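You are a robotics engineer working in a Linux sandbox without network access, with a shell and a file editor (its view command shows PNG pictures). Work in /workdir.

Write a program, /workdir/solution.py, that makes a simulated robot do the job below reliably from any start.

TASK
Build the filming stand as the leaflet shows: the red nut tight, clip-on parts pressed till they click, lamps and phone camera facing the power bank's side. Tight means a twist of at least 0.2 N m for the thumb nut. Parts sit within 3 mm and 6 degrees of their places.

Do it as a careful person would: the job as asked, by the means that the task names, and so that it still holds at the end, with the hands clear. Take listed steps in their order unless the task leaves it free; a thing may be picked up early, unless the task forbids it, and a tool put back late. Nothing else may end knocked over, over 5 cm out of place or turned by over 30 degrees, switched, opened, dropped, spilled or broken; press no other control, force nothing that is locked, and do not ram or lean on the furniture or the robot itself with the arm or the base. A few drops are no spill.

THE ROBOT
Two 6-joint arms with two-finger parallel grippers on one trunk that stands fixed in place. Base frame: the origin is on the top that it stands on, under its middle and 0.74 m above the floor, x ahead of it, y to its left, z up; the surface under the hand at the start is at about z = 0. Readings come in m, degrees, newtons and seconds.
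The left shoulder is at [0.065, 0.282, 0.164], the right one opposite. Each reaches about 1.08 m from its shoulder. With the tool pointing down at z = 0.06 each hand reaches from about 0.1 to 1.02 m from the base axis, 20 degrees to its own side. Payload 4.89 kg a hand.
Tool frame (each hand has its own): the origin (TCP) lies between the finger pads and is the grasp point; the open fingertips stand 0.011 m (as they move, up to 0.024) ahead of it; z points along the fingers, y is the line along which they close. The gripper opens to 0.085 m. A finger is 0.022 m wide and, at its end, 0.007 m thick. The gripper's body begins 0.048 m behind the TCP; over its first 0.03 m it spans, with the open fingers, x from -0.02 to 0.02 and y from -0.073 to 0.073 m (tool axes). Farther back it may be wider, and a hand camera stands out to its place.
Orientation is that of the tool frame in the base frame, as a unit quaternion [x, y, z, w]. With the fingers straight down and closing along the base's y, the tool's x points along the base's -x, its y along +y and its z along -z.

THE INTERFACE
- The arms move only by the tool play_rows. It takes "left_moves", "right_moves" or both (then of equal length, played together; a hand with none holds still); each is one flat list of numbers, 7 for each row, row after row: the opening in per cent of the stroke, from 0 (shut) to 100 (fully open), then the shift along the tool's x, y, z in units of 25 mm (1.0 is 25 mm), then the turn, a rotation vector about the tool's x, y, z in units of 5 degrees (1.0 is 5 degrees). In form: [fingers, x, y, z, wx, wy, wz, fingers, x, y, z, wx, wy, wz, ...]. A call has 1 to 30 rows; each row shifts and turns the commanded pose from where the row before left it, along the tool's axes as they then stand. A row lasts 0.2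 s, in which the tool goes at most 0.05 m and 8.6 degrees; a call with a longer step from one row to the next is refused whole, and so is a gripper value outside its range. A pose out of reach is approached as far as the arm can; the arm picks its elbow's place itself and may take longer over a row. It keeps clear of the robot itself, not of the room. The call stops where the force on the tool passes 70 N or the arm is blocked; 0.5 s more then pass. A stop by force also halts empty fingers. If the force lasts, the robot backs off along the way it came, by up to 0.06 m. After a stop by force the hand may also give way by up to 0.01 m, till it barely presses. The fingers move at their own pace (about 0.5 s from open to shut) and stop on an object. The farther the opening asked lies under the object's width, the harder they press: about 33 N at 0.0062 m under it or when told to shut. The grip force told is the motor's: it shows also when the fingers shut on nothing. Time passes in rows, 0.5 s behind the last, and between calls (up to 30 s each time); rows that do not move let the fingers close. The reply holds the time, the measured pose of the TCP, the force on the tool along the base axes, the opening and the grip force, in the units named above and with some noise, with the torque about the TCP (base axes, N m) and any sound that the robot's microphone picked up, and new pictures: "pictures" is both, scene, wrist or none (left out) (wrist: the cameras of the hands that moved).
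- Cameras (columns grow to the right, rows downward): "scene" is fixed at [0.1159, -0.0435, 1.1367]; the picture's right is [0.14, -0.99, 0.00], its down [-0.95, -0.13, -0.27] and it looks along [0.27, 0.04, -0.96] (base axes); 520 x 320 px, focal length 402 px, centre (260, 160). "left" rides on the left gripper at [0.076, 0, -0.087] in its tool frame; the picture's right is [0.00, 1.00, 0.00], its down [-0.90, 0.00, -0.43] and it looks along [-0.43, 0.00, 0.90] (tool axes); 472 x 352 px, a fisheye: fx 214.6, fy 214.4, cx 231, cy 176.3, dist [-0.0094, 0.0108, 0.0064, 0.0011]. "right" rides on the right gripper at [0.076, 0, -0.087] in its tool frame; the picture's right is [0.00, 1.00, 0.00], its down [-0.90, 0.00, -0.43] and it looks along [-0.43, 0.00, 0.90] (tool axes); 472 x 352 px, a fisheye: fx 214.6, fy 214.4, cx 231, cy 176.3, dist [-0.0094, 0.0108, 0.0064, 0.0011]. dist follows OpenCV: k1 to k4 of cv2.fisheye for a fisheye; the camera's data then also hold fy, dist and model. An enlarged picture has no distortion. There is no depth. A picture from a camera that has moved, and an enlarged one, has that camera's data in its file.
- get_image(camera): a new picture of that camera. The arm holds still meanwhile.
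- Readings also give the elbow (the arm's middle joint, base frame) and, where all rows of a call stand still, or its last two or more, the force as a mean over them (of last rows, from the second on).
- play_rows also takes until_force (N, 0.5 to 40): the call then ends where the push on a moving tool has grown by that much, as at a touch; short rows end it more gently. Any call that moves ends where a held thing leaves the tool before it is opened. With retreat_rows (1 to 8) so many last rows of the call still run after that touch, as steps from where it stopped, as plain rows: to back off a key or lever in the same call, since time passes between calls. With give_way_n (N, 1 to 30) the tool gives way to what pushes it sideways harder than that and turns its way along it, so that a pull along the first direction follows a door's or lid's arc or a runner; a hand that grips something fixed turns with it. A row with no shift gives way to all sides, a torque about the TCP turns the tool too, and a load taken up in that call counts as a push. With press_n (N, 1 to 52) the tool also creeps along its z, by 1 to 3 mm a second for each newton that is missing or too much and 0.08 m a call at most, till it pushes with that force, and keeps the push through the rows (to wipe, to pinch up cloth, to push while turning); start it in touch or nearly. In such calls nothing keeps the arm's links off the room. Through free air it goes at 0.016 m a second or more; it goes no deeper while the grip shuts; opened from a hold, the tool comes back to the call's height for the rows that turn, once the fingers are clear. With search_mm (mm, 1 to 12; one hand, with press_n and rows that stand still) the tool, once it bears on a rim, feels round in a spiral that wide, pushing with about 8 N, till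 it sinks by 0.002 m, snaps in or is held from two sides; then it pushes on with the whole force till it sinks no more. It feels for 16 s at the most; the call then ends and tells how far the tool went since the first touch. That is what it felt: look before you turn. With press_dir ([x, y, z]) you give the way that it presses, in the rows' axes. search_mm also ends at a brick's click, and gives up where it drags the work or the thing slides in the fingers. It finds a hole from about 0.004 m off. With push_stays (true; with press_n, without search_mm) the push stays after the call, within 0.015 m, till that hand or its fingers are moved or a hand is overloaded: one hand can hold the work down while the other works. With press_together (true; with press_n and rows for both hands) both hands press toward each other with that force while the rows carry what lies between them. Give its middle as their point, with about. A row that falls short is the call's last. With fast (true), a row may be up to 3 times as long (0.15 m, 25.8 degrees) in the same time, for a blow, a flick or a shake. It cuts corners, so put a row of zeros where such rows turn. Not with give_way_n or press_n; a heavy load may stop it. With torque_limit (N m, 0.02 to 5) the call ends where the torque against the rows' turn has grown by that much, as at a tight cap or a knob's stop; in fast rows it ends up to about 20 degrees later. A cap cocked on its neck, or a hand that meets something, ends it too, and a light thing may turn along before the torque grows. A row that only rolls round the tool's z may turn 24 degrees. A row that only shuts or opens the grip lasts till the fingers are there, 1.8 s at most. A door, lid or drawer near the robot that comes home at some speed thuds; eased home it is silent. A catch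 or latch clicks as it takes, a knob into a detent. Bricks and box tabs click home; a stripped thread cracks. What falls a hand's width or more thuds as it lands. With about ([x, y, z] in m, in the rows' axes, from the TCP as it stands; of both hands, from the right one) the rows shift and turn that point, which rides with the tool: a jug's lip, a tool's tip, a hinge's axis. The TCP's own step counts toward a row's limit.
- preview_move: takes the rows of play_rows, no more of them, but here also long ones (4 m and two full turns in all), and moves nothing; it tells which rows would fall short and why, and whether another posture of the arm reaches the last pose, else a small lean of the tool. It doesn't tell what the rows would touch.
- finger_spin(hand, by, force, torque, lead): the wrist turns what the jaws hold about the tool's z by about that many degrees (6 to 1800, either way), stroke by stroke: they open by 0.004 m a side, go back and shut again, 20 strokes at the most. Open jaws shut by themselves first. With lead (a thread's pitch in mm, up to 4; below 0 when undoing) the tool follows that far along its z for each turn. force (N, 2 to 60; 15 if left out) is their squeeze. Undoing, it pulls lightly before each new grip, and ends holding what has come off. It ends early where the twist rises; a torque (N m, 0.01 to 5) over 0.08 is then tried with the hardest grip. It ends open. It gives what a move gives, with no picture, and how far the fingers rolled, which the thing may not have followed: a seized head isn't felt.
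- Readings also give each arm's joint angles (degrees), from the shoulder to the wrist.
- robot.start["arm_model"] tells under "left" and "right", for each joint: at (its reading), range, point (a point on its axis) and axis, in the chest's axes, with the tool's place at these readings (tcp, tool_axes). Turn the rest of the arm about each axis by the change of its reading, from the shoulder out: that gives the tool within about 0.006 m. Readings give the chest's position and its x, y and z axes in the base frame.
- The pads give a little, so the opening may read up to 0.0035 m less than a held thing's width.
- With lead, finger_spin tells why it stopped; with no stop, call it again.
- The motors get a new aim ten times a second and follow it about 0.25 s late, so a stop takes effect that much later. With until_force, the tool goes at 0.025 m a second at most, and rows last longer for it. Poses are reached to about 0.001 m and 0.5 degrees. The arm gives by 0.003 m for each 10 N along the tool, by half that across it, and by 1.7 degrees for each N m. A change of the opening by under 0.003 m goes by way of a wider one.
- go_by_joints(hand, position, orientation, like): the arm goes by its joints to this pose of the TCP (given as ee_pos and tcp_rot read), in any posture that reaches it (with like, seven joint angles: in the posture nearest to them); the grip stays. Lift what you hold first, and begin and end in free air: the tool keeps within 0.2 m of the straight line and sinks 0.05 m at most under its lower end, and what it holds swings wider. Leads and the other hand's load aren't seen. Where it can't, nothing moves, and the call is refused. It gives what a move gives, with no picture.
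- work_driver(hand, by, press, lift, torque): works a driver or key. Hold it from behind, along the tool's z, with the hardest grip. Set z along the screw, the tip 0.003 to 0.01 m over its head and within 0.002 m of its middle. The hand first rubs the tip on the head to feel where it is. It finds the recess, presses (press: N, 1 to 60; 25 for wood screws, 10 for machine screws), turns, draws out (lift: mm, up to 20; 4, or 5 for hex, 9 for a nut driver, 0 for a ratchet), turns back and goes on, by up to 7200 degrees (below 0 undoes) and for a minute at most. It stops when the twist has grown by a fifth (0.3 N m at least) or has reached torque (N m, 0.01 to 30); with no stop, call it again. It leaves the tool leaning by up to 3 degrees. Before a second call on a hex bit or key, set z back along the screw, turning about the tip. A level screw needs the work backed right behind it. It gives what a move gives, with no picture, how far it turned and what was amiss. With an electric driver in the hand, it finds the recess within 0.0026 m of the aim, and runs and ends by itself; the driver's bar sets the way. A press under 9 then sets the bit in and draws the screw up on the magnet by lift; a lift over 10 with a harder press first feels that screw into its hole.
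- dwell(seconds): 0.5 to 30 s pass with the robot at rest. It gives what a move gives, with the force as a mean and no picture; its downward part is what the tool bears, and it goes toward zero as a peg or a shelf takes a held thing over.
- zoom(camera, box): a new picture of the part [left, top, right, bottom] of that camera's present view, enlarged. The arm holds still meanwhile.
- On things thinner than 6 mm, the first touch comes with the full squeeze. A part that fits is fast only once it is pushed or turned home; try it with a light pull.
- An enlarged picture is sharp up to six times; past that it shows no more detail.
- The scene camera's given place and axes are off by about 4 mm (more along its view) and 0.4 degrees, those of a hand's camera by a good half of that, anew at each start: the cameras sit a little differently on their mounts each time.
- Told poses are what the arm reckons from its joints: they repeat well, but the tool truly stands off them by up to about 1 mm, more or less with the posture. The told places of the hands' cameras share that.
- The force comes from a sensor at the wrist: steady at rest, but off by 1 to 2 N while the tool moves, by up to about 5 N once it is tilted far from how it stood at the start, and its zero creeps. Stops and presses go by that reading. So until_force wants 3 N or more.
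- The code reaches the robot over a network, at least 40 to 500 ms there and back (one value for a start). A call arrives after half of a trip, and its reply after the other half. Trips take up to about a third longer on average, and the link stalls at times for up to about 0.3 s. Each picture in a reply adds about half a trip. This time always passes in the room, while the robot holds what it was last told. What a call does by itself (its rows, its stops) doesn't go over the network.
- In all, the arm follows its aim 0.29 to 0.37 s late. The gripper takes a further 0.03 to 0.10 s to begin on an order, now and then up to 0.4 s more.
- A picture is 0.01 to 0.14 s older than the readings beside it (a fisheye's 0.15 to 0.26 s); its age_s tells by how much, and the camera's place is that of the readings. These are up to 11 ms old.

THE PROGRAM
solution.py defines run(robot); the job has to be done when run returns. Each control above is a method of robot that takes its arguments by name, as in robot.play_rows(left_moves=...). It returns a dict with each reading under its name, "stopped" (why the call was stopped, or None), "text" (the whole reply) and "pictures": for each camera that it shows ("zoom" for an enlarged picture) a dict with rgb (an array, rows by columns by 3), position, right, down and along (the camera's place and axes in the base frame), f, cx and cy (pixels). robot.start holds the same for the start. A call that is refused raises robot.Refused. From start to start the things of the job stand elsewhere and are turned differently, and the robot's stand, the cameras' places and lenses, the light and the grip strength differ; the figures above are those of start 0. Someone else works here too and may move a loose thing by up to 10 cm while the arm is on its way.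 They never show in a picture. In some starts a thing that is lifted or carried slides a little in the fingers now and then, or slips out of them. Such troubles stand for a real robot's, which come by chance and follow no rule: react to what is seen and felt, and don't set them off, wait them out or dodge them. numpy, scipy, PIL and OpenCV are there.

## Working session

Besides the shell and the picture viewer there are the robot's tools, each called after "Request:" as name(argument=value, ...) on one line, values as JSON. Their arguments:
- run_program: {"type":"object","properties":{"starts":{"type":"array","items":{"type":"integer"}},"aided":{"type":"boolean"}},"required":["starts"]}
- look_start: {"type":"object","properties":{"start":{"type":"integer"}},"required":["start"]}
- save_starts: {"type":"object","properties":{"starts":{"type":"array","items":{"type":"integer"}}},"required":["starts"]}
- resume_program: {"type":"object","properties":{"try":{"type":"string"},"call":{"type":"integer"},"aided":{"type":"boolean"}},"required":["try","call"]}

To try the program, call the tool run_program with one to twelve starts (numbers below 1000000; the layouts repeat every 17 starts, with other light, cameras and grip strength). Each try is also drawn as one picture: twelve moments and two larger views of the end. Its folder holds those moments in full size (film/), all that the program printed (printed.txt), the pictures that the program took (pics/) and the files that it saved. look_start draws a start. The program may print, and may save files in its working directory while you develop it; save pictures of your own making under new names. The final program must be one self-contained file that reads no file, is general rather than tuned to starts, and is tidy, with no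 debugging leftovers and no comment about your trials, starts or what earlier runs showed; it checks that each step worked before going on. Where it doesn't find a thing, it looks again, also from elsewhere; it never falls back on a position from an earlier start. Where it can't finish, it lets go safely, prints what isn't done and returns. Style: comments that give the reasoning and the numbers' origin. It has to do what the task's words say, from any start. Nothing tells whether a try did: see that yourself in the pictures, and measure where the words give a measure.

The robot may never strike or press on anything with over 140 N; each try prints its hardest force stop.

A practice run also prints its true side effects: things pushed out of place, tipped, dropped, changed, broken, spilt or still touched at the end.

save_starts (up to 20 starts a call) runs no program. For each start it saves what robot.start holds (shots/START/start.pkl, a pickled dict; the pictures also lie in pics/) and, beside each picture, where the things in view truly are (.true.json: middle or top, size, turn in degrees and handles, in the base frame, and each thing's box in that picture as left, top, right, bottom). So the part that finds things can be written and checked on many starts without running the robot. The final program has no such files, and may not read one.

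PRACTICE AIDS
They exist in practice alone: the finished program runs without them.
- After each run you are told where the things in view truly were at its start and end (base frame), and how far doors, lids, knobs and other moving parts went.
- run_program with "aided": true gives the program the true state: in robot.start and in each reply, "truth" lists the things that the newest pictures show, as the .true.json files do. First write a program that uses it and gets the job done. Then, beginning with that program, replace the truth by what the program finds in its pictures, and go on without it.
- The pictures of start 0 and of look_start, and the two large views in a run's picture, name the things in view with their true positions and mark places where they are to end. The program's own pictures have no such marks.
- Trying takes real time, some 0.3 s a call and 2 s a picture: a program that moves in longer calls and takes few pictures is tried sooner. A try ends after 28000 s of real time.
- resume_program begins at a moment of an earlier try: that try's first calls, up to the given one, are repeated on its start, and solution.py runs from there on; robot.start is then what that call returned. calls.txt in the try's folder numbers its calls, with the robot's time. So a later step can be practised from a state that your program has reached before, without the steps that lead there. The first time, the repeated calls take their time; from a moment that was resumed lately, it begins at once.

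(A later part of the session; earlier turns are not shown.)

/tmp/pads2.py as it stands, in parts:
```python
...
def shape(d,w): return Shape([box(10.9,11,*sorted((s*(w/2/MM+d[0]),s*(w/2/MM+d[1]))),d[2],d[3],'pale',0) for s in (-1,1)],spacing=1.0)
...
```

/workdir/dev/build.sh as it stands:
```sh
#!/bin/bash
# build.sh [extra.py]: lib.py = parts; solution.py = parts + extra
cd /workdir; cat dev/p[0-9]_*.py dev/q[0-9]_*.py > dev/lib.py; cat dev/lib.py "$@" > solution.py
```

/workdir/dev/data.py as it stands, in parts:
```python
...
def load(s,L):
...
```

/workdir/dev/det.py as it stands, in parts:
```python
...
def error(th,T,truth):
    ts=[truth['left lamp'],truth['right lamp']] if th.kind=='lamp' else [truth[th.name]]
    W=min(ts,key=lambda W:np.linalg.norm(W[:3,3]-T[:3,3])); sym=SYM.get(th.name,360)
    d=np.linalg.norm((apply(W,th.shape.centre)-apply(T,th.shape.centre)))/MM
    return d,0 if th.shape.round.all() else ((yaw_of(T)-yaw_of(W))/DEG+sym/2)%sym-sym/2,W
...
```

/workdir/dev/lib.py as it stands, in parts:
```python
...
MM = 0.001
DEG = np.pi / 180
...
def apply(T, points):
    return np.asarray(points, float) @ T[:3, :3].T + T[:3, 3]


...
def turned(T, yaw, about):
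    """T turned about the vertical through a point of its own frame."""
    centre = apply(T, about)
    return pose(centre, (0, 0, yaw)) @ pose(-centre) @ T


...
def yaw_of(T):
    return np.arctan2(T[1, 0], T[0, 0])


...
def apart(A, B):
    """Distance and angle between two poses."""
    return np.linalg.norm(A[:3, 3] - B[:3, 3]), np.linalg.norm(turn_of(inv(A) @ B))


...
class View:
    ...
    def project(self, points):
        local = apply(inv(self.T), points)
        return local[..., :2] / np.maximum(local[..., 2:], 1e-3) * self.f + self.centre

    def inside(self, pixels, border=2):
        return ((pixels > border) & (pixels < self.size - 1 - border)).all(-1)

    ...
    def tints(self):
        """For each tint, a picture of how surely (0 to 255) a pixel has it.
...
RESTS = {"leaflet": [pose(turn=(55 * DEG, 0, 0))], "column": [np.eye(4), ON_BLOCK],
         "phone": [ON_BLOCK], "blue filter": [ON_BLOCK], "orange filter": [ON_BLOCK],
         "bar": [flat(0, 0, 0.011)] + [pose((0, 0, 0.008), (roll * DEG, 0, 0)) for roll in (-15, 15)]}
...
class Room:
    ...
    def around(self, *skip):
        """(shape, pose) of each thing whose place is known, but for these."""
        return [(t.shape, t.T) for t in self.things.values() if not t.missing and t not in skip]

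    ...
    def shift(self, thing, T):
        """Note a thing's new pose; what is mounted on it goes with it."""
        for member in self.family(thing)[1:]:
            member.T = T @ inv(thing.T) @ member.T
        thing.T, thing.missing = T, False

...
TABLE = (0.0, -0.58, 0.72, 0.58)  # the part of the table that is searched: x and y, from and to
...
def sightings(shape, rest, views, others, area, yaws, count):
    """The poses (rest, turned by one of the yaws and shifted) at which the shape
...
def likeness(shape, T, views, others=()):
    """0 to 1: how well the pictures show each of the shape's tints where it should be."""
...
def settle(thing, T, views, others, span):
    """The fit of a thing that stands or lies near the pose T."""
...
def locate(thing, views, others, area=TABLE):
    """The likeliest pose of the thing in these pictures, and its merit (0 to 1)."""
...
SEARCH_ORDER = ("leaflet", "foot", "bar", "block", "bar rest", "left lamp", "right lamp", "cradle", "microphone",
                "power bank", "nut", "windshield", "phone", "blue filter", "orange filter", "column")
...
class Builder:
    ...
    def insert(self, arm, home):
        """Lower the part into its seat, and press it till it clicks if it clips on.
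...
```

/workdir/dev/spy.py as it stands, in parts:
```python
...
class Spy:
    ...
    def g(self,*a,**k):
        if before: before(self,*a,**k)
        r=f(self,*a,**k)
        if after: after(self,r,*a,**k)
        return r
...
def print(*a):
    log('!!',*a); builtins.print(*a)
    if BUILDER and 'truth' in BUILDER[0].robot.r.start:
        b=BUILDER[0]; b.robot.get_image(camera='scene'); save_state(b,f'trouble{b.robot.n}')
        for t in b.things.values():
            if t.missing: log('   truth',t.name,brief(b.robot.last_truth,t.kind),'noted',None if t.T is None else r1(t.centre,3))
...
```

```bash
cd /workdir; cat dev/q2_build.py dev/x_basic.py dev/truth.py | head -c 29900
```

```text
# ----------------------------------------------------------------------------
# Building the stand
# ----------------------------------------------------------------------------

ABOVE = 0.025    # a part is brought this far over its seat's rim for the last look
PITCH = 0.00125  # the stud's thread is M8; six turns take the nut down by 7.6 mm
TIGHT = 0.25     # N m: a quarter more than asked, and just under what the pads can hold
TRIES = 8
# The sockets' 1 mm chamfers catch a part within 1.4 mm; these shifts (mm) cover all up to 4 mm.
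PECKS = [(0, 0), (0, 1.2), (0, -1.2), (1.8, 0), (-1.8, 0), (1.5, 2.2), (-1.5, -2.2), (1.5, -2.2), (-1.5, 2.2),
         (3.4, 0.6), (-3.4, -0.6), (0, 3.4), (0, -3.4)]


class Builder:
    def __init__(self, robot):
        self.robot, self.room = robot, Room(robot)
        self.scout, self.things = Scout(self.room), self.room.things

    def seat(self, thing):
        """Where a part belongs; its host need not be in place yet."""
        step = STEPS[thing.name]
        host = self.things[step.host]
        return (host.T if host.host or host.name == "foot" else self.seat(host)) @ pose(step.place)

    def clicks(self):
        """How many catches are shut, by what was heard: each snaps shut and pops open."""
        sounds = sum((arm.sounds for arm in self.room.arms.values()), [])
        return sounds.count("snap") - sounds.count("pop")

    # ---- Taking a part and putting it down

    def direct(self, thing, source, most=np.inf):
        """Plans from a pose to the part's seat. The wrist can only spin a nut that it holds upright."""
        lift = STEPS[thing.name].depth + ABOVE
        return plans(self.room, thing, source, self.seat(thing), lift, 0 if thing.kind == "nut" else most)

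    def spots(self, thing):
        bar = self.things["bar"]
        return free_spots(self.room, thing, apply(self.seat(bar), bar.skin))

    def take(self, thing, direct=True):
        """Pick a part up with a grip that serves at its seat or else on the open table."""
        staged = (plan for spot in self.spots(thing)[:12:4] for plan in plans(self.room, thing, thing.T, spot, LIFT))
        for arm, grip, A, B in itertools.chain(itertools.islice(self.direct(thing, thing.T), 6 * direct),
                                               itertools.islice(staged, 6)):
            thing.T = A
            arm.set_fingers(opened(grip.width))
            self.room.make_way(arm, [backed(S @ grip.G, d) for S in (A, B) for d in (0, STAND_OFF)], 2 * ARM_GAP)
            try:
                self.room.travel(arm, backed(A @ grip.G, STAND_OFF), then=[A @ grip.G])
            except NoWay:
                continue
            self.grasp(arm, thing, grip)
            return arm
        raise NoWay(f"no hand can get at the {thing.name}")

    def grasp(self, arm, thing, grip):
        """Look at the part from close by, grip it and lift it off its place."""
        thing.missing = not self.scout.confirm(arm, thing)
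        if thing.missing:
            raise Trouble(f"the {thing.name} is no longer where it was")
        if access(self.room, arm, thing, thing.T, grip.G, grip.width, LIFT) < 0:
            raise Trouble(f"the {thing.name} stands otherwise than was planned for")
        at = thing.T @ grip.G
        arm.home_in(backed(at, 0.04), (0, 0, 0), 0.6 * MM)
        if arm.follow([arm.aim @ inv(arm.T) @ at], until_force=5) and apart(arm.T, at)[0] > 1.5 * MM:
            arm.go([backed(arm.T, STAND_OFF)])
            thing.missing = True
            raise Trouble(f"the fingers met something on the way to the {thing.name}")
        arm.set_fingers(0)
        arm.come_to_rest()
        width = arm.opening
        if abs(width - grip.width) > min(0.002, grip.width / 2):
            self.let_go(arm, grip.width)
            thing.missing = True
            raise Trouble(f"the fingers closed to {width / MM:.0f} mm at the {thing.name}")
        # The pads have centred the part and squared it up.
        off = apply(inv(arm.T), at[:3, 3]) * (1, 0, 1)
        arm.load, arm.hold, arm.width = thing, pose(off) @ inv(grip.G), width
        arm.go([raised(arm.aim, LIFT)], step=0.005)

    @staticmethod
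    def let_go(arm, width):
        arm.load = None
        arm.set_fingers(opened(width))
        arm.go([backed(arm.aim, STAND_OFF)], step=0.015)

    def reachable(self, arm, goal, lift):
        """The poses like the goal to which the hand can bring its load, the easiest first."""
        found = berths(self.room, arm, arm.load, goal, inv(arm.hold), arm.width, lift)
        found.sort(key=lambda berth: berth[0] + np.abs(berth[2] - arm.q).max())
        return [S for _, S, _ in found if roomy(self.room, arm, S @ inv(arm.hold), arm.width)]

    def put_down(self, arm):
        """Stand the held part on the open table, if possible where a plain grip leads on to its seat."""
        thing, spots = arm.load, self.spots(arm.load)[:60:3]
        handy = (spot for spot in spots if any(True for _ in self.direct(thing, spot, 1)))
        for spot in itertools.chain(handy, spots):
            for S in self.reachable(arm, spot, LIFT)[:1]:
                try:
                    self.room.travel(arm, raised(S @ inv(arm.hold), LIFT), then=[S @ inv(arm.hold)])
                except NoWay:
                    continue
                self.scout.look_in_hand(arm)
                arm.go([raised(S @ inv(arm.hold), 0.01)], step=0.01)
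                arm.push(0.02, 3.5)
                self.let_go(arm, arm.width)
                thing.T = flat(*thing.T[:2, 3], 0, yaw_of(thing.T))
                return
        raise NoWay(f"there is no room to put the {thing.name} down")

    # ---- Mounting a part

    def vantages(self, arm, over):
        """Poses beside the one over the seat from which the camera sees the seat past
        the held part, and from which the hand can slide across."""
        room, thing, things = self.room, arm.load, self.room.standing()
        host, _, depth, _ = STEPS[thing.name]
        seat = apply(self.seat(thing), [(0, 0, depth * k) for k in (0.5, 1)])
        across = unit(over[:3, 1] * (1, 1, 0))
        away = unit(np.cross(across, (0, 0, 1)))
        for back, side in ((25, 0), (0, 40), (0, -40), (45, 0), (25, 55), (25, -55), (0, 20), (0, -20), (0, 0)):
            T = moved(over, (back * away + side * across) * MM)
            in_view = [(thing.shape, T @ arm.hold), (gripper(round(arm.width / MM))[0], T)] + room.standing(self.things[host])
            eye = apply(T, self.scout.eyes.in_tool[arm.hand][:3, 3])
            if (abs(side) + back < 25 or not hidden(eye, seat, in_view, 0.002).any()) and all(
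                    room.gap(arm, room.posture(arm, between(T, over, s)), things) > 0.003 for s in (0, 0.5)):
                yield T

    def offer(self, arm, turn):
        """Bring the held part just over its seat, by a close look at both.
        Returns the tool's pose at which the part is home."""
        thing = arm.load
        host, depth = self.things[STEPS[thing.name].host], STEPS[thing.name].depth

        def home():
            return self.seat(thing) @ turn @ inv(arm.hold)

        looks = 0
        for T in itertools.islice(self.vantages(arm, raised(home(), depth + ABOVE)), 4):
            try:
                self.room.travel(arm, T, then=[raised(home(), depth), home()])
            except NoWay:
                continue
            looks += 1
            if self.scout.look_in_hand(arm) and self.scout.confirm(arm, host, apply(self.seat(thing), (0, 0, 0.7 * depth))):
                arm.go([raised(home(), depth + ABOVE)], step=0.01, settle=1)
                arm.home_in(raised(home(), depth + 0.005), arm.hold[:3, 3], 0.3 * MM)
                return home()
        if not looks:
            raise NoWay(f"there is no clear way to the place of the {thing.name}")
        self.things["foot"].missing = True
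        raise Trouble(f"the {thing.name} and its place can't be made out")

    def sink(self, arm, home, due):
        """Let the hand down towards this height till so many catches are shut or it bears
        firmly, and ease off. Returns the height that was left.

        A sideways push of a few newtons on the bar springs the column's catch, so the hand
        gives way to it between steps, by a little less than the arm's own 0.15 mm a newton."""
        arm.follow([arm.aim], settle=2)
        rest, touch = arm.force, 1.0
        for _ in range(60):
            left, felt = arm.T[2, 3] - home, arm.force - rest
            # The catches take 3 to 8 N.
            if self.clicks() >= due or felt[2] > (16 if left < 0.004 and due < np.inf else 7) or left < -0.007:
                break
            aside = moved(arm.aim, felt * (1, 1, 0) * 0.12 * MM * (np.hypot(*felt[:2]) > 1))
            if felt[2] > 2.5 or left < 0.003 or abs(left - touch) < 0.0015:
                arm.follow([raised(aside, -0.5 * MM)], settle=3)
            elif arm.follow([raised(aside, -min(0.007, left - 0.002))], step=0.5 * MM, settle=3, until_force=3.5):
                touch = arm.T[2, 3] - home
                arm.follow([arm.aim], settle=2)
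        arm.follow([raised(arm.aim, 0.25 * MM * max(felt[2] - 1, 0))])
        return left

    def insert(self, arm, home):
        """Lower the part into its seat, and press it till it clicks if it clips on.
        Where it lands on the rim it is lifted and tried a little to the side."""
        thing, step, over = arm.load, STEPS[arm.load.name], arm.aim
        due = self.clicks() + 1 if step.clips else np.inf
        # Home is nearer than half way to the lowest ledge, that of the power bank's pocket or the
        # column's boss. The nut sinks by 2.4 mm onto the stud's tip; from there it has to be turned.
        near = {"nut": step.depth - 1.2 * MM, "power bank": 0.0035, "bar": 0.0035}.get(thing.name, step.depth / 3)
        for x, y in PECKS:
            arm.follow([moved(over, thing.T[:3, :3] @ (x, y, 0) * MM)])
            left = self.sink(arm, home[2, 3], due)
            if left < near:
                return
            arm.go([raised(arm.aim, over[2, 3] - arm.aim[2, 3])], step=0.003)
        arm.go([raised(over, ABOVE)], step=0.005)
        raise Trouble(f"the {thing.name} stopped {left / MM:.0f} mm short of its seat")

    def press(self, thing, due):
        """Push a mounted part home with the shut fingertips, on top of whatever sits on it."""
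        room, found = self.room, []
        points = room.whole(thing).points
        top = (*thing.T[:2, 3], points[np.hypot(*(points - thing.T[:3, 3])[:, :2].T) < 0.008, 2].max())
        for arm, yaw, tilt in itertools.product(room.arms.values(), range(0, 360, 30), (0, 20, -20)):
            at = tool_down(top, yaw * DEG, tilt * DEG) @ pose((-0.011 * np.sign(tilt), 0, -fingertip(0)))
            postures = [Posture(arm, raised(at, h), 0) for h in (0.004, 0.012, 0.05)]
            gaps = [room.gap(arm, posture, room.standing()) for posture in postures]
            if min(gaps) > 0.002:
                effort = np.abs(postures[0].q - arm.q).max() + abs(tilt) / 10 - min(gaps[1:]) / MM
                found.append((effort, arm, at))
        for _, arm, at in sorted(found, key=lambda way: way[0])[:12]:
            arm.set_fingers(0)
            if self.scout.visit(arm, raised(at, 0.05)):
                arm.go([raised(at, 0.012)], step=0.005, until_force=5)
                self.sink(arm, at[2, 3], due)
                arm.go([raised(arm.aim, 0.05)], step=0.01)
                return

    def secure(self, suspects):
        """If a catch has not been heard to shut, or has sprung, press these parts in turn."""
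        due = sum(step.clips for name, step in STEPS.items() if self.things[name].host)
        for thing in suspects:
            if self.clicks() < due and thing.host and STEPS[thing.name].clips:
                self.press(thing, self.clicks() + 1)
        return self.clicks() >= due

    def screw_down(self, arm, home):
        """Run the nut down in strokes of the wrist and tighten it."""
        arm.load, start, turns = None, arm.T[:3, 3], 0.0
        # Opened by more than 2.5 mm a side, the fingers' corners would catch the cradle's rail.
        opening = 0.032

        def leeway():
            return np.array(arm.reply[arm.hand + " joints allow a turn about the tool's z of"]) * DEG

        def grip_anew(back):
            # The commanded pose drifts by about 1 mm a stroke; the nut's place follows from the turns.
            arm.set_fingers(opening)
            arm.roll(back, 23 * DEG)
            place = (*start[:2], max(start[2] - turns * PITCH, home[2, 3]))
            arm.follow([moved(arm.aim, place - arm.T[:3, 3])], settle=1)
            arm.set_fingers(0)

        while True:
            stroke = leeway().max() - 10 * DEG
            if arm.roll(stroke, 14 * DEG, PITCH, torque_limit=0.08):
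                break
            turns += stroke / (2 * np.pi)
            if turns > 12:
                break
            grip_anew(leeway().min() + 10 * DEG)
        if leeway().max() < 70 * DEG:
            grip_anew(-80 * DEG)
        twist = 0
        for _ in range(30):
            arm.roll(2 * DEG, 2 * DEG)
            twist = max(twist, arm.twist)
            if twist > TIGHT:
                break
        # The twist turns the column by its play of 2 degrees and out of its catch in the foot.
        arm.roll(-2.5 * DEG, 2.5 * DEG)
        arm.push(0.006, 7)
        arm.set_fingers(opening)
        if twist < 0.21:
            raise Trouble(f"the nut took a twist of {twist:.2f} N m only")

    def install(self, arm):
        """Mount the held part; False if it can't be done with this grip."""
        thing = arm.load
        host, _, depth, _ = STEPS[thing.name]
        if thing.kind == "nut" and (np.hypot(*arm.hold[:2, 3]) > MM or arm.hold[2, 2] > -np.cos(5 * DEG)):
            return False
        for S in self.reachable(arm, self.seat(thing), depth + ABOVE)[:3]:
            try:
                home = self.offer(arm, inv(self.seat(thing)) @ S)
                break
            except NoWay:
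                continue
        else:
            return False
        self.insert(arm, home)
        if thing.kind == "nut":
            self.room.make_way(arm, [home @ flat(0, 0, 0, a) for a in np.arange(0, 360, 30) * DEG])
            self.screw_down(arm, home)
        self.let_go(arm, arm.width)
        thing.T, thing.host = self.seat(thing), self.things[host]
        return True

    def persist(self, thing, action):
        """Try an action on a part till it returns True, looking anew for what went missing."""
        for _ in range(TRIES):
            try:
                for other in (self.things["foot"], thing):
                    if other.missing:
                        self.scout.find(other)
                if action(next((arm for arm in self.room.arms.values() if arm.load), None)):
                    return
            except Lost:
                raise
            except Trouble as trouble:
                print(f"Trying again: {trouble}.")
        raise Trouble(f"{TRIES} tries at the {thing.name} failed")

    def mount(self, thing):
        def action(holder):
            arm = holder or self.take(thing)
            return self.install(arm) or self.put_down(arm)

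        self.persist(thing, action)
        self.secure([self.things["column"], thing])

    def move_aside(self, thing):
        self.persist(thing, lambda holder: self.put_down(holder or self.take(thing, direct=False)) or True)

    def hemmed_in(self):
        """The loose parts that the stand, once it has grown, would leave no fair grip on."""
        loose = [self.things[name] for name in STEPS if not self.things[name].host]
        places, seats, found = [t.T for t in loose], [self.seat(t) for t in loose], []
        for thing, seat in zip(loose, seats):
            near = shape_gap(thing.shape, thing.T, self.things["bar"].points * (1, 1, 0), within=0.15) < 0.15
            if near and self.things["bar"] in loose[:loose.index(thing)] and not any(True for _ in self.direct(thing, thing.T, 2)):
                found.append(thing)
            thing.T = seat
        for thing, place in zip(loose, places):
            thing.T = place
        return found

    def build(self):
        self.scout.survey()
        for name in STEPS:
            if name == "bar":
                for thing in self.hemmed_in():
                    self.move_aside(thing)
            if not self.things[name].host:
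                self.mount(self.things[name])


SUBST=True
traced(Builder,'screw_down',before=lambda *a: VERBOSE.__setitem__(0,True),after=lambda *a: VERBOSE.__setitem__(0,False))
def _after(b,r,th):
    arm=min(b.room.arms.values(),key=lambda a:np.linalg.norm(a.T[:3,3]-th.centre))
    b.scout.fit(th,b.scout.look(arm,th,th.centre),x=0.003,y=0.003,z=0.006,rz=5*DEG,rx=3*DEG,ry=3*DEG)
    log('   truth',brief(b.robot.last_truth,th.kind),'noted',r1(th.centre,4))
traced(Builder,'mount',after=_after)
def run(robot):
    b=begin(robot)
    try:
        b.build(); log('DONE',b.robot.n,f'{time.time()-T0:.0f}s clicks',b.clicks())
    except Trouble as e: print('GAVE UP',e)
    except Exception: log(traceback.format_exc())
TRUE={"cast foot":"foot","power bank":"power bank","cross bar":"bar","purple phone":"phone","blue filter":"blue filter","orange filter":"orange filter","square column":"column","thumb nut":"nut","phone cradle":"cradle","video lamp":"lamp","microphone":"microphone","foam windshield":"windshield","leaflet":"leaflet","slotted block":"block","bar rest":"bar rest"}
def true_poses(things):
    out={}
    seen=set()
    for t in things:
        key=(t['name'],tuple(t['centre']))
        if key in seen or t['name'] not in TRUE: continue
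        seen.add(key)
        k=TRUE[t['name']]; c=t['centre']
        T=flat(c[0],c[1],t['foot_top_z'][0],t['yaw']*DEG)
        if k=='lamp':
            T=T@pose((0,0.0038,0)); k='left lamp' if 'left lamp' not in out else 'right lamp'
        if k=='leaflet': T=T@pose((0,-0.0945,0.002),(55*DEG,0,0))
        if k=='bar': T[2,3]=c[2]-0.01
        out[k]=T
    return out
```

```bash
cd /workdir; cat dev/spy.py dev/det.py dev/data.py | head -c 14000; cat /tmp/det0.txt | head -c 6000; ls dev/sets | head -50; du -sh runs dev/sets; df -h /workdir | tail -1
```

```text
# ---------------- development only ----------------
import pickle, time, traceback
LOG=open('log.txt','w'); REC=open('rec.pkl','wb'); T0=time.time(); VERBOSE=[False]; LIMIT=[3300,2200]
def log(*a):
    LOG.write(' '.join(map(str,a))+'\n'); LOG.flush()
def rec(**k): pickle.dump(k,REC); REC.flush()
def r1(v,k=1): return np.round(np.asarray(v,float),k).tolist()
def things_of(t): return sum([v if isinstance(v,list) else v['things'] for v in t.values()],[]) if isinstance(t,dict) else t
class Spy:
    def __init__(s,robot):
        s.r=robot; s.start=robot.start; s.Refused=robot.Refused; s.n=0; s.last_truth=[]; s.note(robot.start); s.keys=set(robot.start)
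        rec(kind='start',start={k:v for k,v in robot.start.items()})
    def note(s,reply):
        if reply.get('truth'): s.last_truth=things_of(reply['truth'])
    def __getattr__(s,name):
        f=getattr(s.r,name)
        def call(**k):
            if time.time()-T0>LIMIT[0] or s.n>LIMIT[1]: raise TimeoutError(f'{time.time()-T0:.0f}s {s.n} calls')
            r=f(**k); s.n+=1; s.note(r)
            o={a:(r1(b,2) if isinstance(b,(list,tuple,np.ndarray,float)) else b) for a,b in k.items() if not a.endswith('moves')}
            new={k for k in set(r)-s.keys if not any(w in k for w in ('times','row','joints allow','mean','heard','taken'))}; s.keys|=new
            if new: log('   new keys',{a:str(r[a])[:80] for a in new if a!='truth'})
            heard=[str(r['heard'])] if r.get('heard') else []
            if name in('play_rows','dwell'):
                h='left' if 'left_moves' in k else 'right'
                rec(kind='move',n=s.n,hand=h,opts=o,t=r['t'],pos=r[h+'_ee_pos'],rot=r[h+'_tcp_rot'],F=r.get(h+'_mean force',r[h+'_wrist_force']),M=r[h+'_torque'],w=r[h+'_opening'],stopped=r['stopped'],heard=r.get('heard'),rows=k.get(h+'_moves'))
                if r['stopped'] or heard or 'search_mm' in k or VERBOSE[0]:
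                    log(f"   #{s.n} t{r['t']:.0f} {h[0]} {o or ''} p{r1(np.array(r[h+'_ee_pos'])/MM)} F{r1(r.get(h+'_mean force',r[h+'_wrist_force']))} M{r1(r[h+'_torque'],2)} w{r[h+'_opening']/MM:.1f}",(r['stopped'] or '').replace('the force on the tool changed by as much as was asked','touch').replace(f' ({h} hand)','').split('; the commanded')[0],[x[:200] for x in heard] or '')
                if 'search_mm' in k: log('      ',[l[:300] for l in r['text'].split('\n') if not l.startswith(('left','right','truth','chest','t:'))][:6])
            elif heard: log(f'   #{s.n} {name} heard',heard)
            return r
        return call
def diff(A,B,axes=None):
    """B relative to A: shift mm, turn deg, in the axes"""
    R=(A if axes is None else axes)[:3,:3]
    return f"{r1(R.T@(B[:3,3]-A[:3,3])/MM)} {r1(R.T@A[:3,:3]@turn_of(inv(A)@B)/DEG)}"
def scene_state(room): return dict(T={n:t.T for n,t in room.things.items()},missing={n:t.missing for n,t in room.things.items()},host={n:t.host and t.host.name for n,t in room.things.items()})
_take=Eyes.take
def take(self,camera,window):
    v=_take(self,camera,window); v.n=self.robot.n
    rec(kind='view',n=v.n,T=v.T,f=v.f,centre=v.centre,camera=camera,truth=self.robot.last_truth,arms={h:{q:w for q,w in a.reply.items() if q.startswith(h)} for h,a in self.room.arms.items()})
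    return v
Eyes.take=take
_fit=Scout.fit; _count=itertools.count()
def fit(self,thing,views,axes=None,searched=3,**spans):
    before=thing.T; fit=_fit(self,thing,views,axes,searched,**spans); k=next(_count)
    log(f"  look{k} {thing.name}{' held' if axes is not None else '+' if thing.shape is not self.room.things[thing.name].shape else ''}: {diff(before,fit.T,axes)} score {fit.score:.2f} sup {fit.support:.2f} seen {fit.seen:.2f} f{views[-1].f:.0f}")
    rec(kind='fit',k=k,views=[v.n for v in views],mounts=dict(self.eyes.mounts),name=thing.name,whole=thing is not self.room.things[thing.name],before=before,after=fit.T,spans=spans,axes=axes,searched=searched,**scene_state(self.room))
    return fit
Scout.fit=fit
TRUE={'cast foot':'foot','power bank':'power bank','cross bar':'bar','purple phone':'phone','blue filter':'blue filter','orange filter':'orange filter','square column':'column','thumb nut':'nut','phone cradle':'cradle','video lamp':'lamp','microphone':'microphone','foam windshield':'windshield','leaflet':'leaflet','slotted block':'block','bar rest':'bar rest'}
def brief(ts,kind): return [(t['centre'],t['yaw'],'tilt',t.get('tilt'),t['foot_top_z']) for t in ts if TRUE.get(t['name'])==kind]
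_spot=Scout.spot
def spot(self,thing,views,area=TABLE):
    state=scene_state(self.room); merit=[]
    global locate; _locate=locate
    def l2(*a,**k): r=_locate(*a,**k); merit.append(r[0]); return r
    locate=l2
    try: ok=_spot(self,thing,views,area)
    finally: locate=_locate
    rec(kind='spot',views=[v.n for v in views],mounts=dict(self.eyes.mounts),name=thing.name,area=area,ok=ok,after=thing.T,**state)
    msg=f"  spot {thing.name} {max(merit):.2f} {ok} {r1(thing.centre,3) if ok else ''} yaw {yaw_of(thing.T)/DEG if ok else 0:.0f} lean {lean_of(thing.T)/DEG if ok else 0:.0f}"
    truth=self.room.robot.r.start.get('truth')
    if area is TABLE and truth and 'true_poses' in globals():
        tr=true_poses(things_of(truth)); W=[tr[n] for n in tr if n==thing.name or (thing.kind=='lamp' and 'lamp' in n)]
        if W:
            if thing.kind=='lamp' and not ok:
                W=[max(W,key=lambda W:min([1]+[np.linalg.norm(W[:3,3]-t.T[:3,3]) for t in self.room.things.values() if t.kind=='lamp' and not t.missing]))]
            W=min(W,key=lambda W:np.linalg.norm(W[:3,3]-thing.T[:3,3])) if ok else W[0]
            sym=360/{'bar rest':2}.get(thing.kind,TURNS.get(thing.kind,1))
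            d=np.linalg.norm(apply(W,thing.shape.centre)-thing.centre)/MM if ok else 999
            a=0 if not ok or thing.shape.round.all() else ((yaw_of(thing.T)-yaw_of(W))/DEG+sym/2)%sym-sym/2
            if d>4 and thing.kind!='leaflet' or abs(a)>4 or d>15:
                log(msg,f'*** WRONG {d:.0f} mm {a:.0f} deg')
                if globals().get('SUBST') and thing.kind not in('bar',): self.room.shift(thing,W); ok=True
            return ok
    log(msg); return ok
Scout.spot=spot
def traced(cls,name,before=None,after=None):
    f=getattr(cls,name)
    def g(self,*a,**k):
        if before: before(self,*a,**k)
        r=f(self,*a,**k)
        if after: after(self,r,*a,**k)
        return r
    setattr(cls,name,g)
traced(Builder,'grasp',after=lambda b,r,arm,th,grip: log(f'  picked {th.name} {arm.hand} tilt {grip.tilt/DEG:.0f} w{arm.width/MM:.1f} F{r1(arm.force)}'))
traced(Builder,'put_down',after=lambda b,r,*a: log('  put down'))
traced(Builder,'mount',before=lambda b,th: (log('==',th.name,'call',b.robot.n,f'{time.time()-T0:.0f}s clicks',b.clicks()),save_state(b,th.name.replace(' ',''))))
_insert=Builder.insert
def insert(self,arm,home,*a):
    try: return _insert(self,arm,home,*a)
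    finally: log(f'  inserted: off {diff(home,arm.T,np.eye(4))}')
Builder.insert=insert
BUILDER=[]
import builtins
def print(*a):
    log('!!',*a); builtins.print(*a)
    if BUILDER and 'truth' in BUILDER[0].robot.r.start:
        b=BUILDER[0]; b.robot.get_image(camera='scene'); save_state(b,f'trouble{b.robot.n}')
        for t in b.things.values():
            if t.missing: log('   truth',t.name,brief(b.robot.last_truth,t.kind),'noted',None if t.T is None else r1(t.centre,3))
def save_state(b,name):
    room=b.room
    pickle.dump(dict(scene_state(room),mounts=b.scout.eyes.mounts,call=b.robot.n,sounds={h:a.sounds for h,a in room.arms.items()},
        start={k:v for k,v in b.robot.start.items() if k!='pictures'}|{'pictures':{c:dict(p,rgb=np.zeros_like(p['rgb'])) for c,p in b.robot.start['pictures'].items()}},
        arms={h:(a.order,a.load and a.load.name,a.hold,a.width) for h,a in room.arms.items()}),open(f'state_{name}.pkl','wb'))
def begin(robot):
    """a Builder, restored from STATE if this is a resumed try"""
    robot=Spy(robot)
    if 'STATE' not in globals():
        BUILDER.append(Builder(robot)); return BUILDER[0]
    import base64,zlib
    st=pickle.loads(zlib.decompress(base64.b64decode(STATE))); robot.start=st['start']; robot.n=st['call']; rec(kind='start',start=st['start'])
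    b=Builder(robot); room=b.room; room.least_swing={}; BUILDER.append(b)
    now=robot.dwell(seconds=0.5)
    for k,t in room.things.items(): t.T=st['T'][k]; t.host=room.things.get(st['host'][k]); t.missing=st['missing'][k]
    for h,a in room.arms.items():
        a.order,load,a.hold,a.width=st['arms'][h]; a.load=room.things.get(load); a.read(now); a.aim=a.T; a.sounds=st['sounds'][h]
    b.scout.eyes.mounts.update(st['mounts']); b.scout.survey=lambda: None
    return b
"""det.py [sets]: the survey's detection on the saved views"""
import sys,time; sys.path.insert(0,'/workdir/dev')
import lib as L, data, numpy as np
from lib import *
SYM={'column':90,'cradle':180,'power bank':180,'blue filter':180,'orange filter':180,'bar rest':180}
def error(th,T,truth):
    ts=[truth['left lamp'],truth['right lamp']] if th.kind=='lamp' else [truth[th.name]]
    W=min(ts,key=lambda W:np.linalg.norm(W[:3,3]-T[:3,3])); sym=SYM.get(th.name,360)
    d=np.linalg.norm((apply(W,th.shape.centre)-apply(T,th.shape.centre)))/MM
    return d,0 if th.shape.round.all() else ((yaw_of(T)-yaw_of(W))/DEG+sym/2)%sym-sym/2,W
def test(s):
    room,scout,views,truth=data.load(s,L); t0=time.time(); line=[]; merits=[]
    for n in SEARCH_ORDER:
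        th=room.things[n]; m,T=locate(th,views,room.around(th))[:2]
        if n not in truth: 
            if T is not None: room.shift(th,T)
            continue
        d,a,W=error(th,T,truth) if T is not None else (999,0,truth[n])
        if d>(15 if n=='leaflet' else 4) or abs(a)>4 or m<FOUND: line.append(f'{n} {m:.2f} {d:.0f}mm {a:.0f}d')
        else: merits.append((round(float(m),2),n))
        room.shift(th,T if d<6 or n=='bar' else W)
    print(s,f'L{s%17} {time.time()-t0:.0f}s','; '.join(line),'| low',sorted(merits)[:2],flush=True)
if __name__=='__main__':
    for s in list(map(int,sys.argv[1:])) or data.ALL: test(s)
"""Offline access to the survey data (dev/sets)."""
import pickle, glob, numpy as np, sys
sys.path.insert(0,'/workdir/dev')
import fake
ALL=sorted(int(p.split('/')[-1][:-4]) for p in glob.glob('/workdir/dev/sets/*.pkl'))
def load(s,L):
    d=pickle.load(open(f'/workdir/dev/sets/{s}.pkl','rb'))
    robot=fake.Fake(s%17,L); robot.start=d['start']
    room=L.Room(robot); scout=L.Scout(room); views=[]
    for v in d['views']:
        for h,a in room.arms.items(): a.read(v['arms'][h])
        views.append(L.View(dict(rgb=v['rgb'],f=v['f'],cx=v['centre'][0]+.5,cy=v['centre'][1]+.5),v['T'],scout.eyes.screens()))
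    return room,scout,views,d['truth']
2 L2 80s right lamp 0.19 8mm -158d; column 0.45 10mm 0d | low [(0.35, 'phone'), (0.38, 'blue filter')]
4 L4 66s right lamp 0.38 8mm -180d; phone 0.15 4mm -1d; column 0.42 1mm -7d | low [(0.41, 'power bank'), (0.42, 'blue filter')]
5 L5 238s bar rest 0.00 999mm 0d; left lamp 0.36 4mm 12d | low [(0.41, 'right lamp'), (0.43, 'column')]
8 L8 252s bar rest 0.00 999mm 0d | low [(0.4, 'leaflet'), (0.42, 'power bank')]
11 L11 66s foot 0.54 8mm -0d; bar 0.43 4mm -0d | low [(0.34, 'phone'), (0.37, 'block')]
12 L12 75s foot 0.51 9mm -0d | low [(0.28, 'phone'), (0.29, 'column')]
17 L0 71s bar rest 0.00 999mm 0d; blue filter 0.51 4mm 0d | low [(0.41, 'phone'), (0.5, 'leaflet')]
18 L1 75s bar rest 0.00 999mm 0d; right lamp 0.13 11mm 86d | low [(0.25, 'blue filter'), (0.38, 'phone')]
19 L2 80s right lamp 0.20 662mm -167d | low [(0.43, 'phone'), (0.47, 'microphone')]
20 L3 71s right lamp 0.20 20mm 47d | low [(0.29, 'phone'), (0.49, 'column')]
21 L4 60s right lamp 0.45 6mm -180d | low [(0.47, 'leaflet'), (0.48, 'power bank')]
22 L5 64s bar rest 0.00 999mm 0d; left lamp 0.28 6mm 19d | low [(0.38, 'right lamp'), (0.43, 'microphone')]
23 L6 66s bar rest 0.00 999mm 0d; right lamp 0.15 49mm -149d | low [(0.34, 'phone'), (0.4, 'power bank')]
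24 L7 71s foot 0.47 4mm 1d; bar rest 0.08 0mm -0d; column 0.37 10mm 2d | low [(0.38, 'phone'), (0.39, 'blue filter')]
25 L8 77s bar rest 0.00 999mm 0d; orange filter 0.45 4mm -2d | low [(0.25, 'phone'), (0.29, 'blue filter')]
26 L9 85s bar rest 0.00 999mm 0d; right lamp 0.37 6mm 179d; cradle 0.66 5mm -1d; power bank 0.45 5mm 1d; column 0.49 3mm 6d | low [(0.44, 'phone'), (0.45, 'leaflet')]
27 L10 82s bar rest 0.11 1mm 1d; right lamp 0.22 487mm 75d | low [(0.33, 'phone'), (0.48, 'left lamp')]
28 L11 77s leaflet 0.17 371mm -29d | low [(0.28, 'phone'), (0.33, 'block')]
29 L12 74s foot 0.54 9mm -0d; right lamp 0.31 2mm -5d; orange filter 0.53 4mm 0d | low [(0.28, 'phone'), (0.36, 'column')]
30 L13 72s  | low [(0.29, 'phone'), (0.4, 'block')]
31 L14 72s  | low [(0.36, 'phone'), (0.44, 'leaflet')]
32 L15 62s right lamp 0.18 593mm 61d | low [(0.47, 'leaflet'), (0.48, 'block')]
33 L16 70s foot 0.56 4mm 0d; right lamp 0.29 5mm 14d; orange filter 0.44 2mm -6d | low [(0.3, 'phone'), (0.35, 'power bank')]
34 L0 67s bar rest 0.00 999mm 0d | low [(0.31, 'phone'), (0.39, 'blue filter')]
36 L2 79s right lamp 0.19 657mm -168d | low [(0.36, 'phone'), (0.44, 'blue filter')]
38 L4 63s  | low [(0.41, 'blue filter'), (0.42, 'leaflet')]
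39 L5 71s bar rest 0.09 1mm -0d; left lamp 0.30 5mm 15d | low [(0.41, 'right lamp'), (0.47, 'leaflet')]
42 L8 80s bar rest 0.00 999mm 0d; right lamp 0.34 7mm -179d | low [(0.38, 'power bank'), (0.41, 'phone')]
43 L9 66s bar rest 0.00 999mm 0d | low [(0.37, 'phone'), (0.38, 'right lamp')]
45 L11 65s foot 0.59 4mm -0d | low [(0.4, 'phone'), (0.43, 'block')]
46 L12 66s foot 0.48 9mm 0d; right lamp 0.19 10mm -9d | low [(0.36, 'phone'), (0.4, 'leaflet')]
48 L14 62s phone 0.24 3mm 0d; blue filter 0.50 6mm 0d | low [(0.41, 'block'), (0.43, 'power bank')]
50 L16 61s  | low [(0.41, 'phone'), (0.47, 'leaflet')]
11.pkl
12.pkl
17.pkl
18.pkl
19.pkl
2.pkl
20.pkl
21.pkl
22.pkl
23.pkl
24.pkl
25.pkl
26.pkl
27.pkl
28.pkl
29.pkl
30.pkl
31.pkl
32.pkl
33.pkl
34.pkl
36.pkl
38.pkl
39.pkl
4.pkl
42.pkl
43.pkl
45.pkl
46.pkl
48.pkl
5.pkl
50.pkl
8.pkl
2.0G	runs
469M	dev/sets
/dev/vda        252G  3.8G   78G   5% /
```

```bash
cd /workdir; cat > dev/det1.py <<'E'
"""det1.py name sets: one thing, the others at their true poses (those before it in the search order)"""
import sys,time; sys.path.insert(0,'/workdir/dev')
import lib as L, data, numpy as np
from lib import *
from det import error
name=sys.argv[1]
for s in map(int,sys.argv[2:]):
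    room,scout,views,truth=data.load(s,L)
    for n in SEARCH_ORDER[:SEARCH_ORDER.index(name)]:
        if n=='left lamp' and name=='right lamp':
            th=room.things[n]; m,T=locate(th,views,room.around(th)); W=error(th,T,truth)[2]; room.shift(th,W)
            if W is truth['right lamp']: truth['left lamp'],truth['right lamp']=truth['right lamp'],truth['left lamp']
        elif n in truth: room.shift(room.things[n],truth[n])
    th=room.things[name]; others=room.around(th); W=truth[name]; shape=th.shape
    print('set',s,'true',np.round(W[:3,3],3),round(yaw_of(W)/DEG))
    alike=[(s_,T) for s_,T in others if s_.tints[0] in (shape.tints[0],'ink')]
    for sc,T in sightings(shape,RESTS.get(th.kind,[np.eye(4)])[0],views,alike,TABLE,(0,np.pi),6):
        print('   sight %.2f'%sc,np.round(T[:3,3],3),round(yaw_of(T)/DEG), 'd %.0f'%(np.linalg.norm(apply(T,shape.centre)-apply(W,shape.centre))/MM))
    near=[v for v in views if v.inside(v.project(apply(W,shape.centre)),-shape.reach*v.f/v.eye[2])]
    for turn in (0,np.pi):
        f=settle(th,turned(W,turn,shape.centre),near,others,0.007)
        print('   true+%d'%(turn/DEG),'score %.2f like %.2f'%(f.score,likeness(shape,f.T,near,others)),len(near),[len(t.points) for t in f.traces],np.round(apart(W,f.T)[0]/MM,1))
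    tiles=[]
    for v in near:
        p=v.project(apply(W,shape.centre)); r=int(1.6*shape.reach*v.f/np.linalg.norm(v.eye-W[:3,3]))
        im=cv2.getRectSubPix(v.rgb,(2*r,2*r),tuple(map(float,p))); tt=cv2.getRectSubPix(v.tints[shape.tints[0]],(2*r,2*r),tuple(map(float,p)))
        tiles.append(np.vstack([cv2.resize(im,(200,200),interpolation=cv2.INTER_CUBIC),cv2.resize(np.dstack([tt]*3),(200,200))]))
    cv2.imwrite(f'/tmp/d_{s}.png',np.hstack(tiles)[...,::-1])
E
dev/build.sh dev/truth.py dev/spy.py dev/x_basic.py; (timeout 280 python3 dev/det1.py "right lamp" 2 18 20 4 > /tmp/a.txt 2>&1 &  timeout 280 python3 dev/det1.py "right lamp" 23 27 32 26 > /tmp/b.txt 2>&1; wait); cat /tmp/a.txt /tmp/b.txt | head -c 7000
python3 - <<'E'
import cv2,numpy as np
ims=[cv2.imread(f'/tmp/d_{s}.png')[:200] for s in (2,18,20,4,23,27,32,26)]
w=max(i.shape[1] for i in ims)
cv2.imwrite('/tmp/g.png',np.vstack([np.pad(i,((0,0),(0,w-i.shape[1]),(0,0))) for i in ims]))
E
```

```text
set 2 true [ 0.317 -0.506  0.   ] 137
   sight 0.33 [ 0.306 -0.503  0.   ] 98 d 10
   sight 0.30 [0.173 0.291 0.   ] 30 d 804
   sight 0.25 [0.189 0.309 0.   ] 113 d 823
   sight 0.25 [ 0.324 -0.491  0.   ] 165 d 16
   sight 0.23 [ 0.144 -0.321  0.   ] 15 d 250
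   sight 0.22 [ 0.309 -0.523  0.   ] 105 d 21
   true+0 score 0.61 like 0.61 6 [359, 187, 434, 434, 444, 253] 0.6
   true+180 score 0.50 like 0.71 6 [269, 96, 330, 330, 312, 130] 1.4
set 18 true [ 0.337 -0.386  0.   ] 169
   sight 0.45 [0.372 0.105 0.   ] 45 d 486
   sight 0.37 [0.387 0.12  0.   ] 53 d 502
   sight 0.26 [ 0.354 -0.381  0.   ] 68 d 20
   sight 0.26 [0.356 0.096 0.   ] 30 d 475
   sight 0.26 [ 0.338 -0.394  0.   ] 0 d 16
   sight 0.24 [ 0.321 -0.38   0.   ] 98 d 13
   true+0 score 0.65 like 0.56 6 [331, 203, 442, 442, 381, 298] 1.0
   true+180 score 0.50 like 0.72 6 [292, 181, 316, 316, 252, 180] 1.3
set 20 true [ 0.173 -0.277  0.   ] -57
   sight 0.40 [ 0.184 -0.277  0.   ] 83 d 18
   sight 0.39 [0.268 0.091 0.   ] 0 d 379
   sight 0.38 [ 0.177 -0.264  0.   ] 173 d 20
   sight 0.31 [0.287 0.094 0.   ] 15 d 387
   sight 0.30 [0.248 0.089 0.   ] 0 d 372
   sight 0.29 [ 0.182 -0.296  0.   ] 60 d 24
   true+0 score 0.61 like 1.00 5 [231, 331, 331, 88, 315] 0.7
   true+180 score 0.40 like 0.49 5 [332, 417, 417, 100, 441] 8.4
set 4 true [ 0.141 -0.043  0.   ] 84
   sight 0.39 [ 0.136 -0.042  0.   ] 83 d 5
   sight 0.33 [0.192 0.461 0.   ] 120 d 508
   sight 0.32 [ 0.154 -0.031  0.   ] 165 d 18
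   sight 0.27 [ 0.15  -0.056  0.   ] 0 d 18
   sight 0.27 [0.182 0.478 0.   ] 128 d 525
   sight 0.26 [ 0.086 -0.317  0.   ] 30 d 283
   true+0 score 0.60 like 0.57 5 [434, 417, 303, 303, 417] 0.5
   true+180 score 0.50 like 0.77 5 [339, 331, 334, 334, 322] 0.9
set 23 true [ 0.178 -0.383  0.   ] 136
   sight 0.40 [0.135 0.119 0.   ] 173 d 505
   sight 0.33 [0.115 0.121 0.   ] 0 d 502
   sight 0.28 [0.152 0.116 0.   ] 0 d 493
   sight 0.22 [ 0.152 -0.346  0.   ] 165 d 47
   sight 0.22 [0.097 0.124 0.   ] 173 d 514
   true+0 score 0.70 like 0.52 3 [417, 417, 444] 0.8
   true+180 score 0.51 like 0.75 3 [331, 322, 313] 7.6
set 27 true [ 0.168 -0.2    0.   ] 106
   sight 0.32 [0.18  0.299 0.   ] 0 d 494
   sight 0.28 [ 0.141 -0.334  0.   ] 75 d 139
   sight 0.27 [0.162 0.301 0.   ] 173 d 504
   sight 0.27 [0.191 0.309 0.   ] 113 d 510
   sight 0.26 [ 0.18  -0.181  0.   ] 0 d 16
   sight 0.26 [ 0.159 -0.198  0.   ] 90 d 10
   true+0 score 0.70 like 0.56 7 [417, 417, 247, 417, 417, 417, 387] 0.4
   true+180 score 0.47 like 0.75 7 [321, 325, 166, 354, 354, 322, 287] 7.5
set 32 true [ 0.454 -0.212  0.   ] -97
   sight 0.43 [ 0.459 -0.204  0.   ] 113 d 16
   sight 0.38 [0.309 0.464 0.   ] 68 d 688
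   sight 0.31 [ 0.45  -0.188  0.   ] 143 d 27
   sight 0.30 [0.319 0.481 0.   ] 75 d 704
   sight 0.28 [ 0.457 -0.22   0.   ] 53 d 14
   sight 0.27 [0.299 0.447 0.   ] 53 d 673
   true+0 score 0.65 like 0.77 8 [284, 222, 108, 417, 273, 316, 161] 1.3
   true+180 score 0.46 like 0.81 8 [230, 201, 97, 322, 224, 324, 167] 1.4
set 26 true [ 0.351 -0.202  0.   ] 162
   sight 0.42 [ 0.352 -0.201  0.   ] 165 d 1
   sight 0.42 [0.211 0.38  0.   ] 98 d 594
   sight 0.31 [0.206 0.399 0.   ] 105 d 615
   sight 0.30 [ 0.369 -0.199  0.   ] 68 d 21
   sight 0.28 [0.214 0.36  0.   ] 98 d 574
   sight 0.26 [ 0.35  -0.214  0.   ] 0 d 20
   true+0 score 0.52 like 0.54 14 [445, 359, 200, 152, 200, 133, 290, 413, 417, 332, 359, 359, 346, 244] 2.2
   true+180 score 0.49 like 0.76 14 [313, 202, 200, 105, 200, 76, 256, 331, 332, 196, 273, 270, 250, 114] 2.2
```

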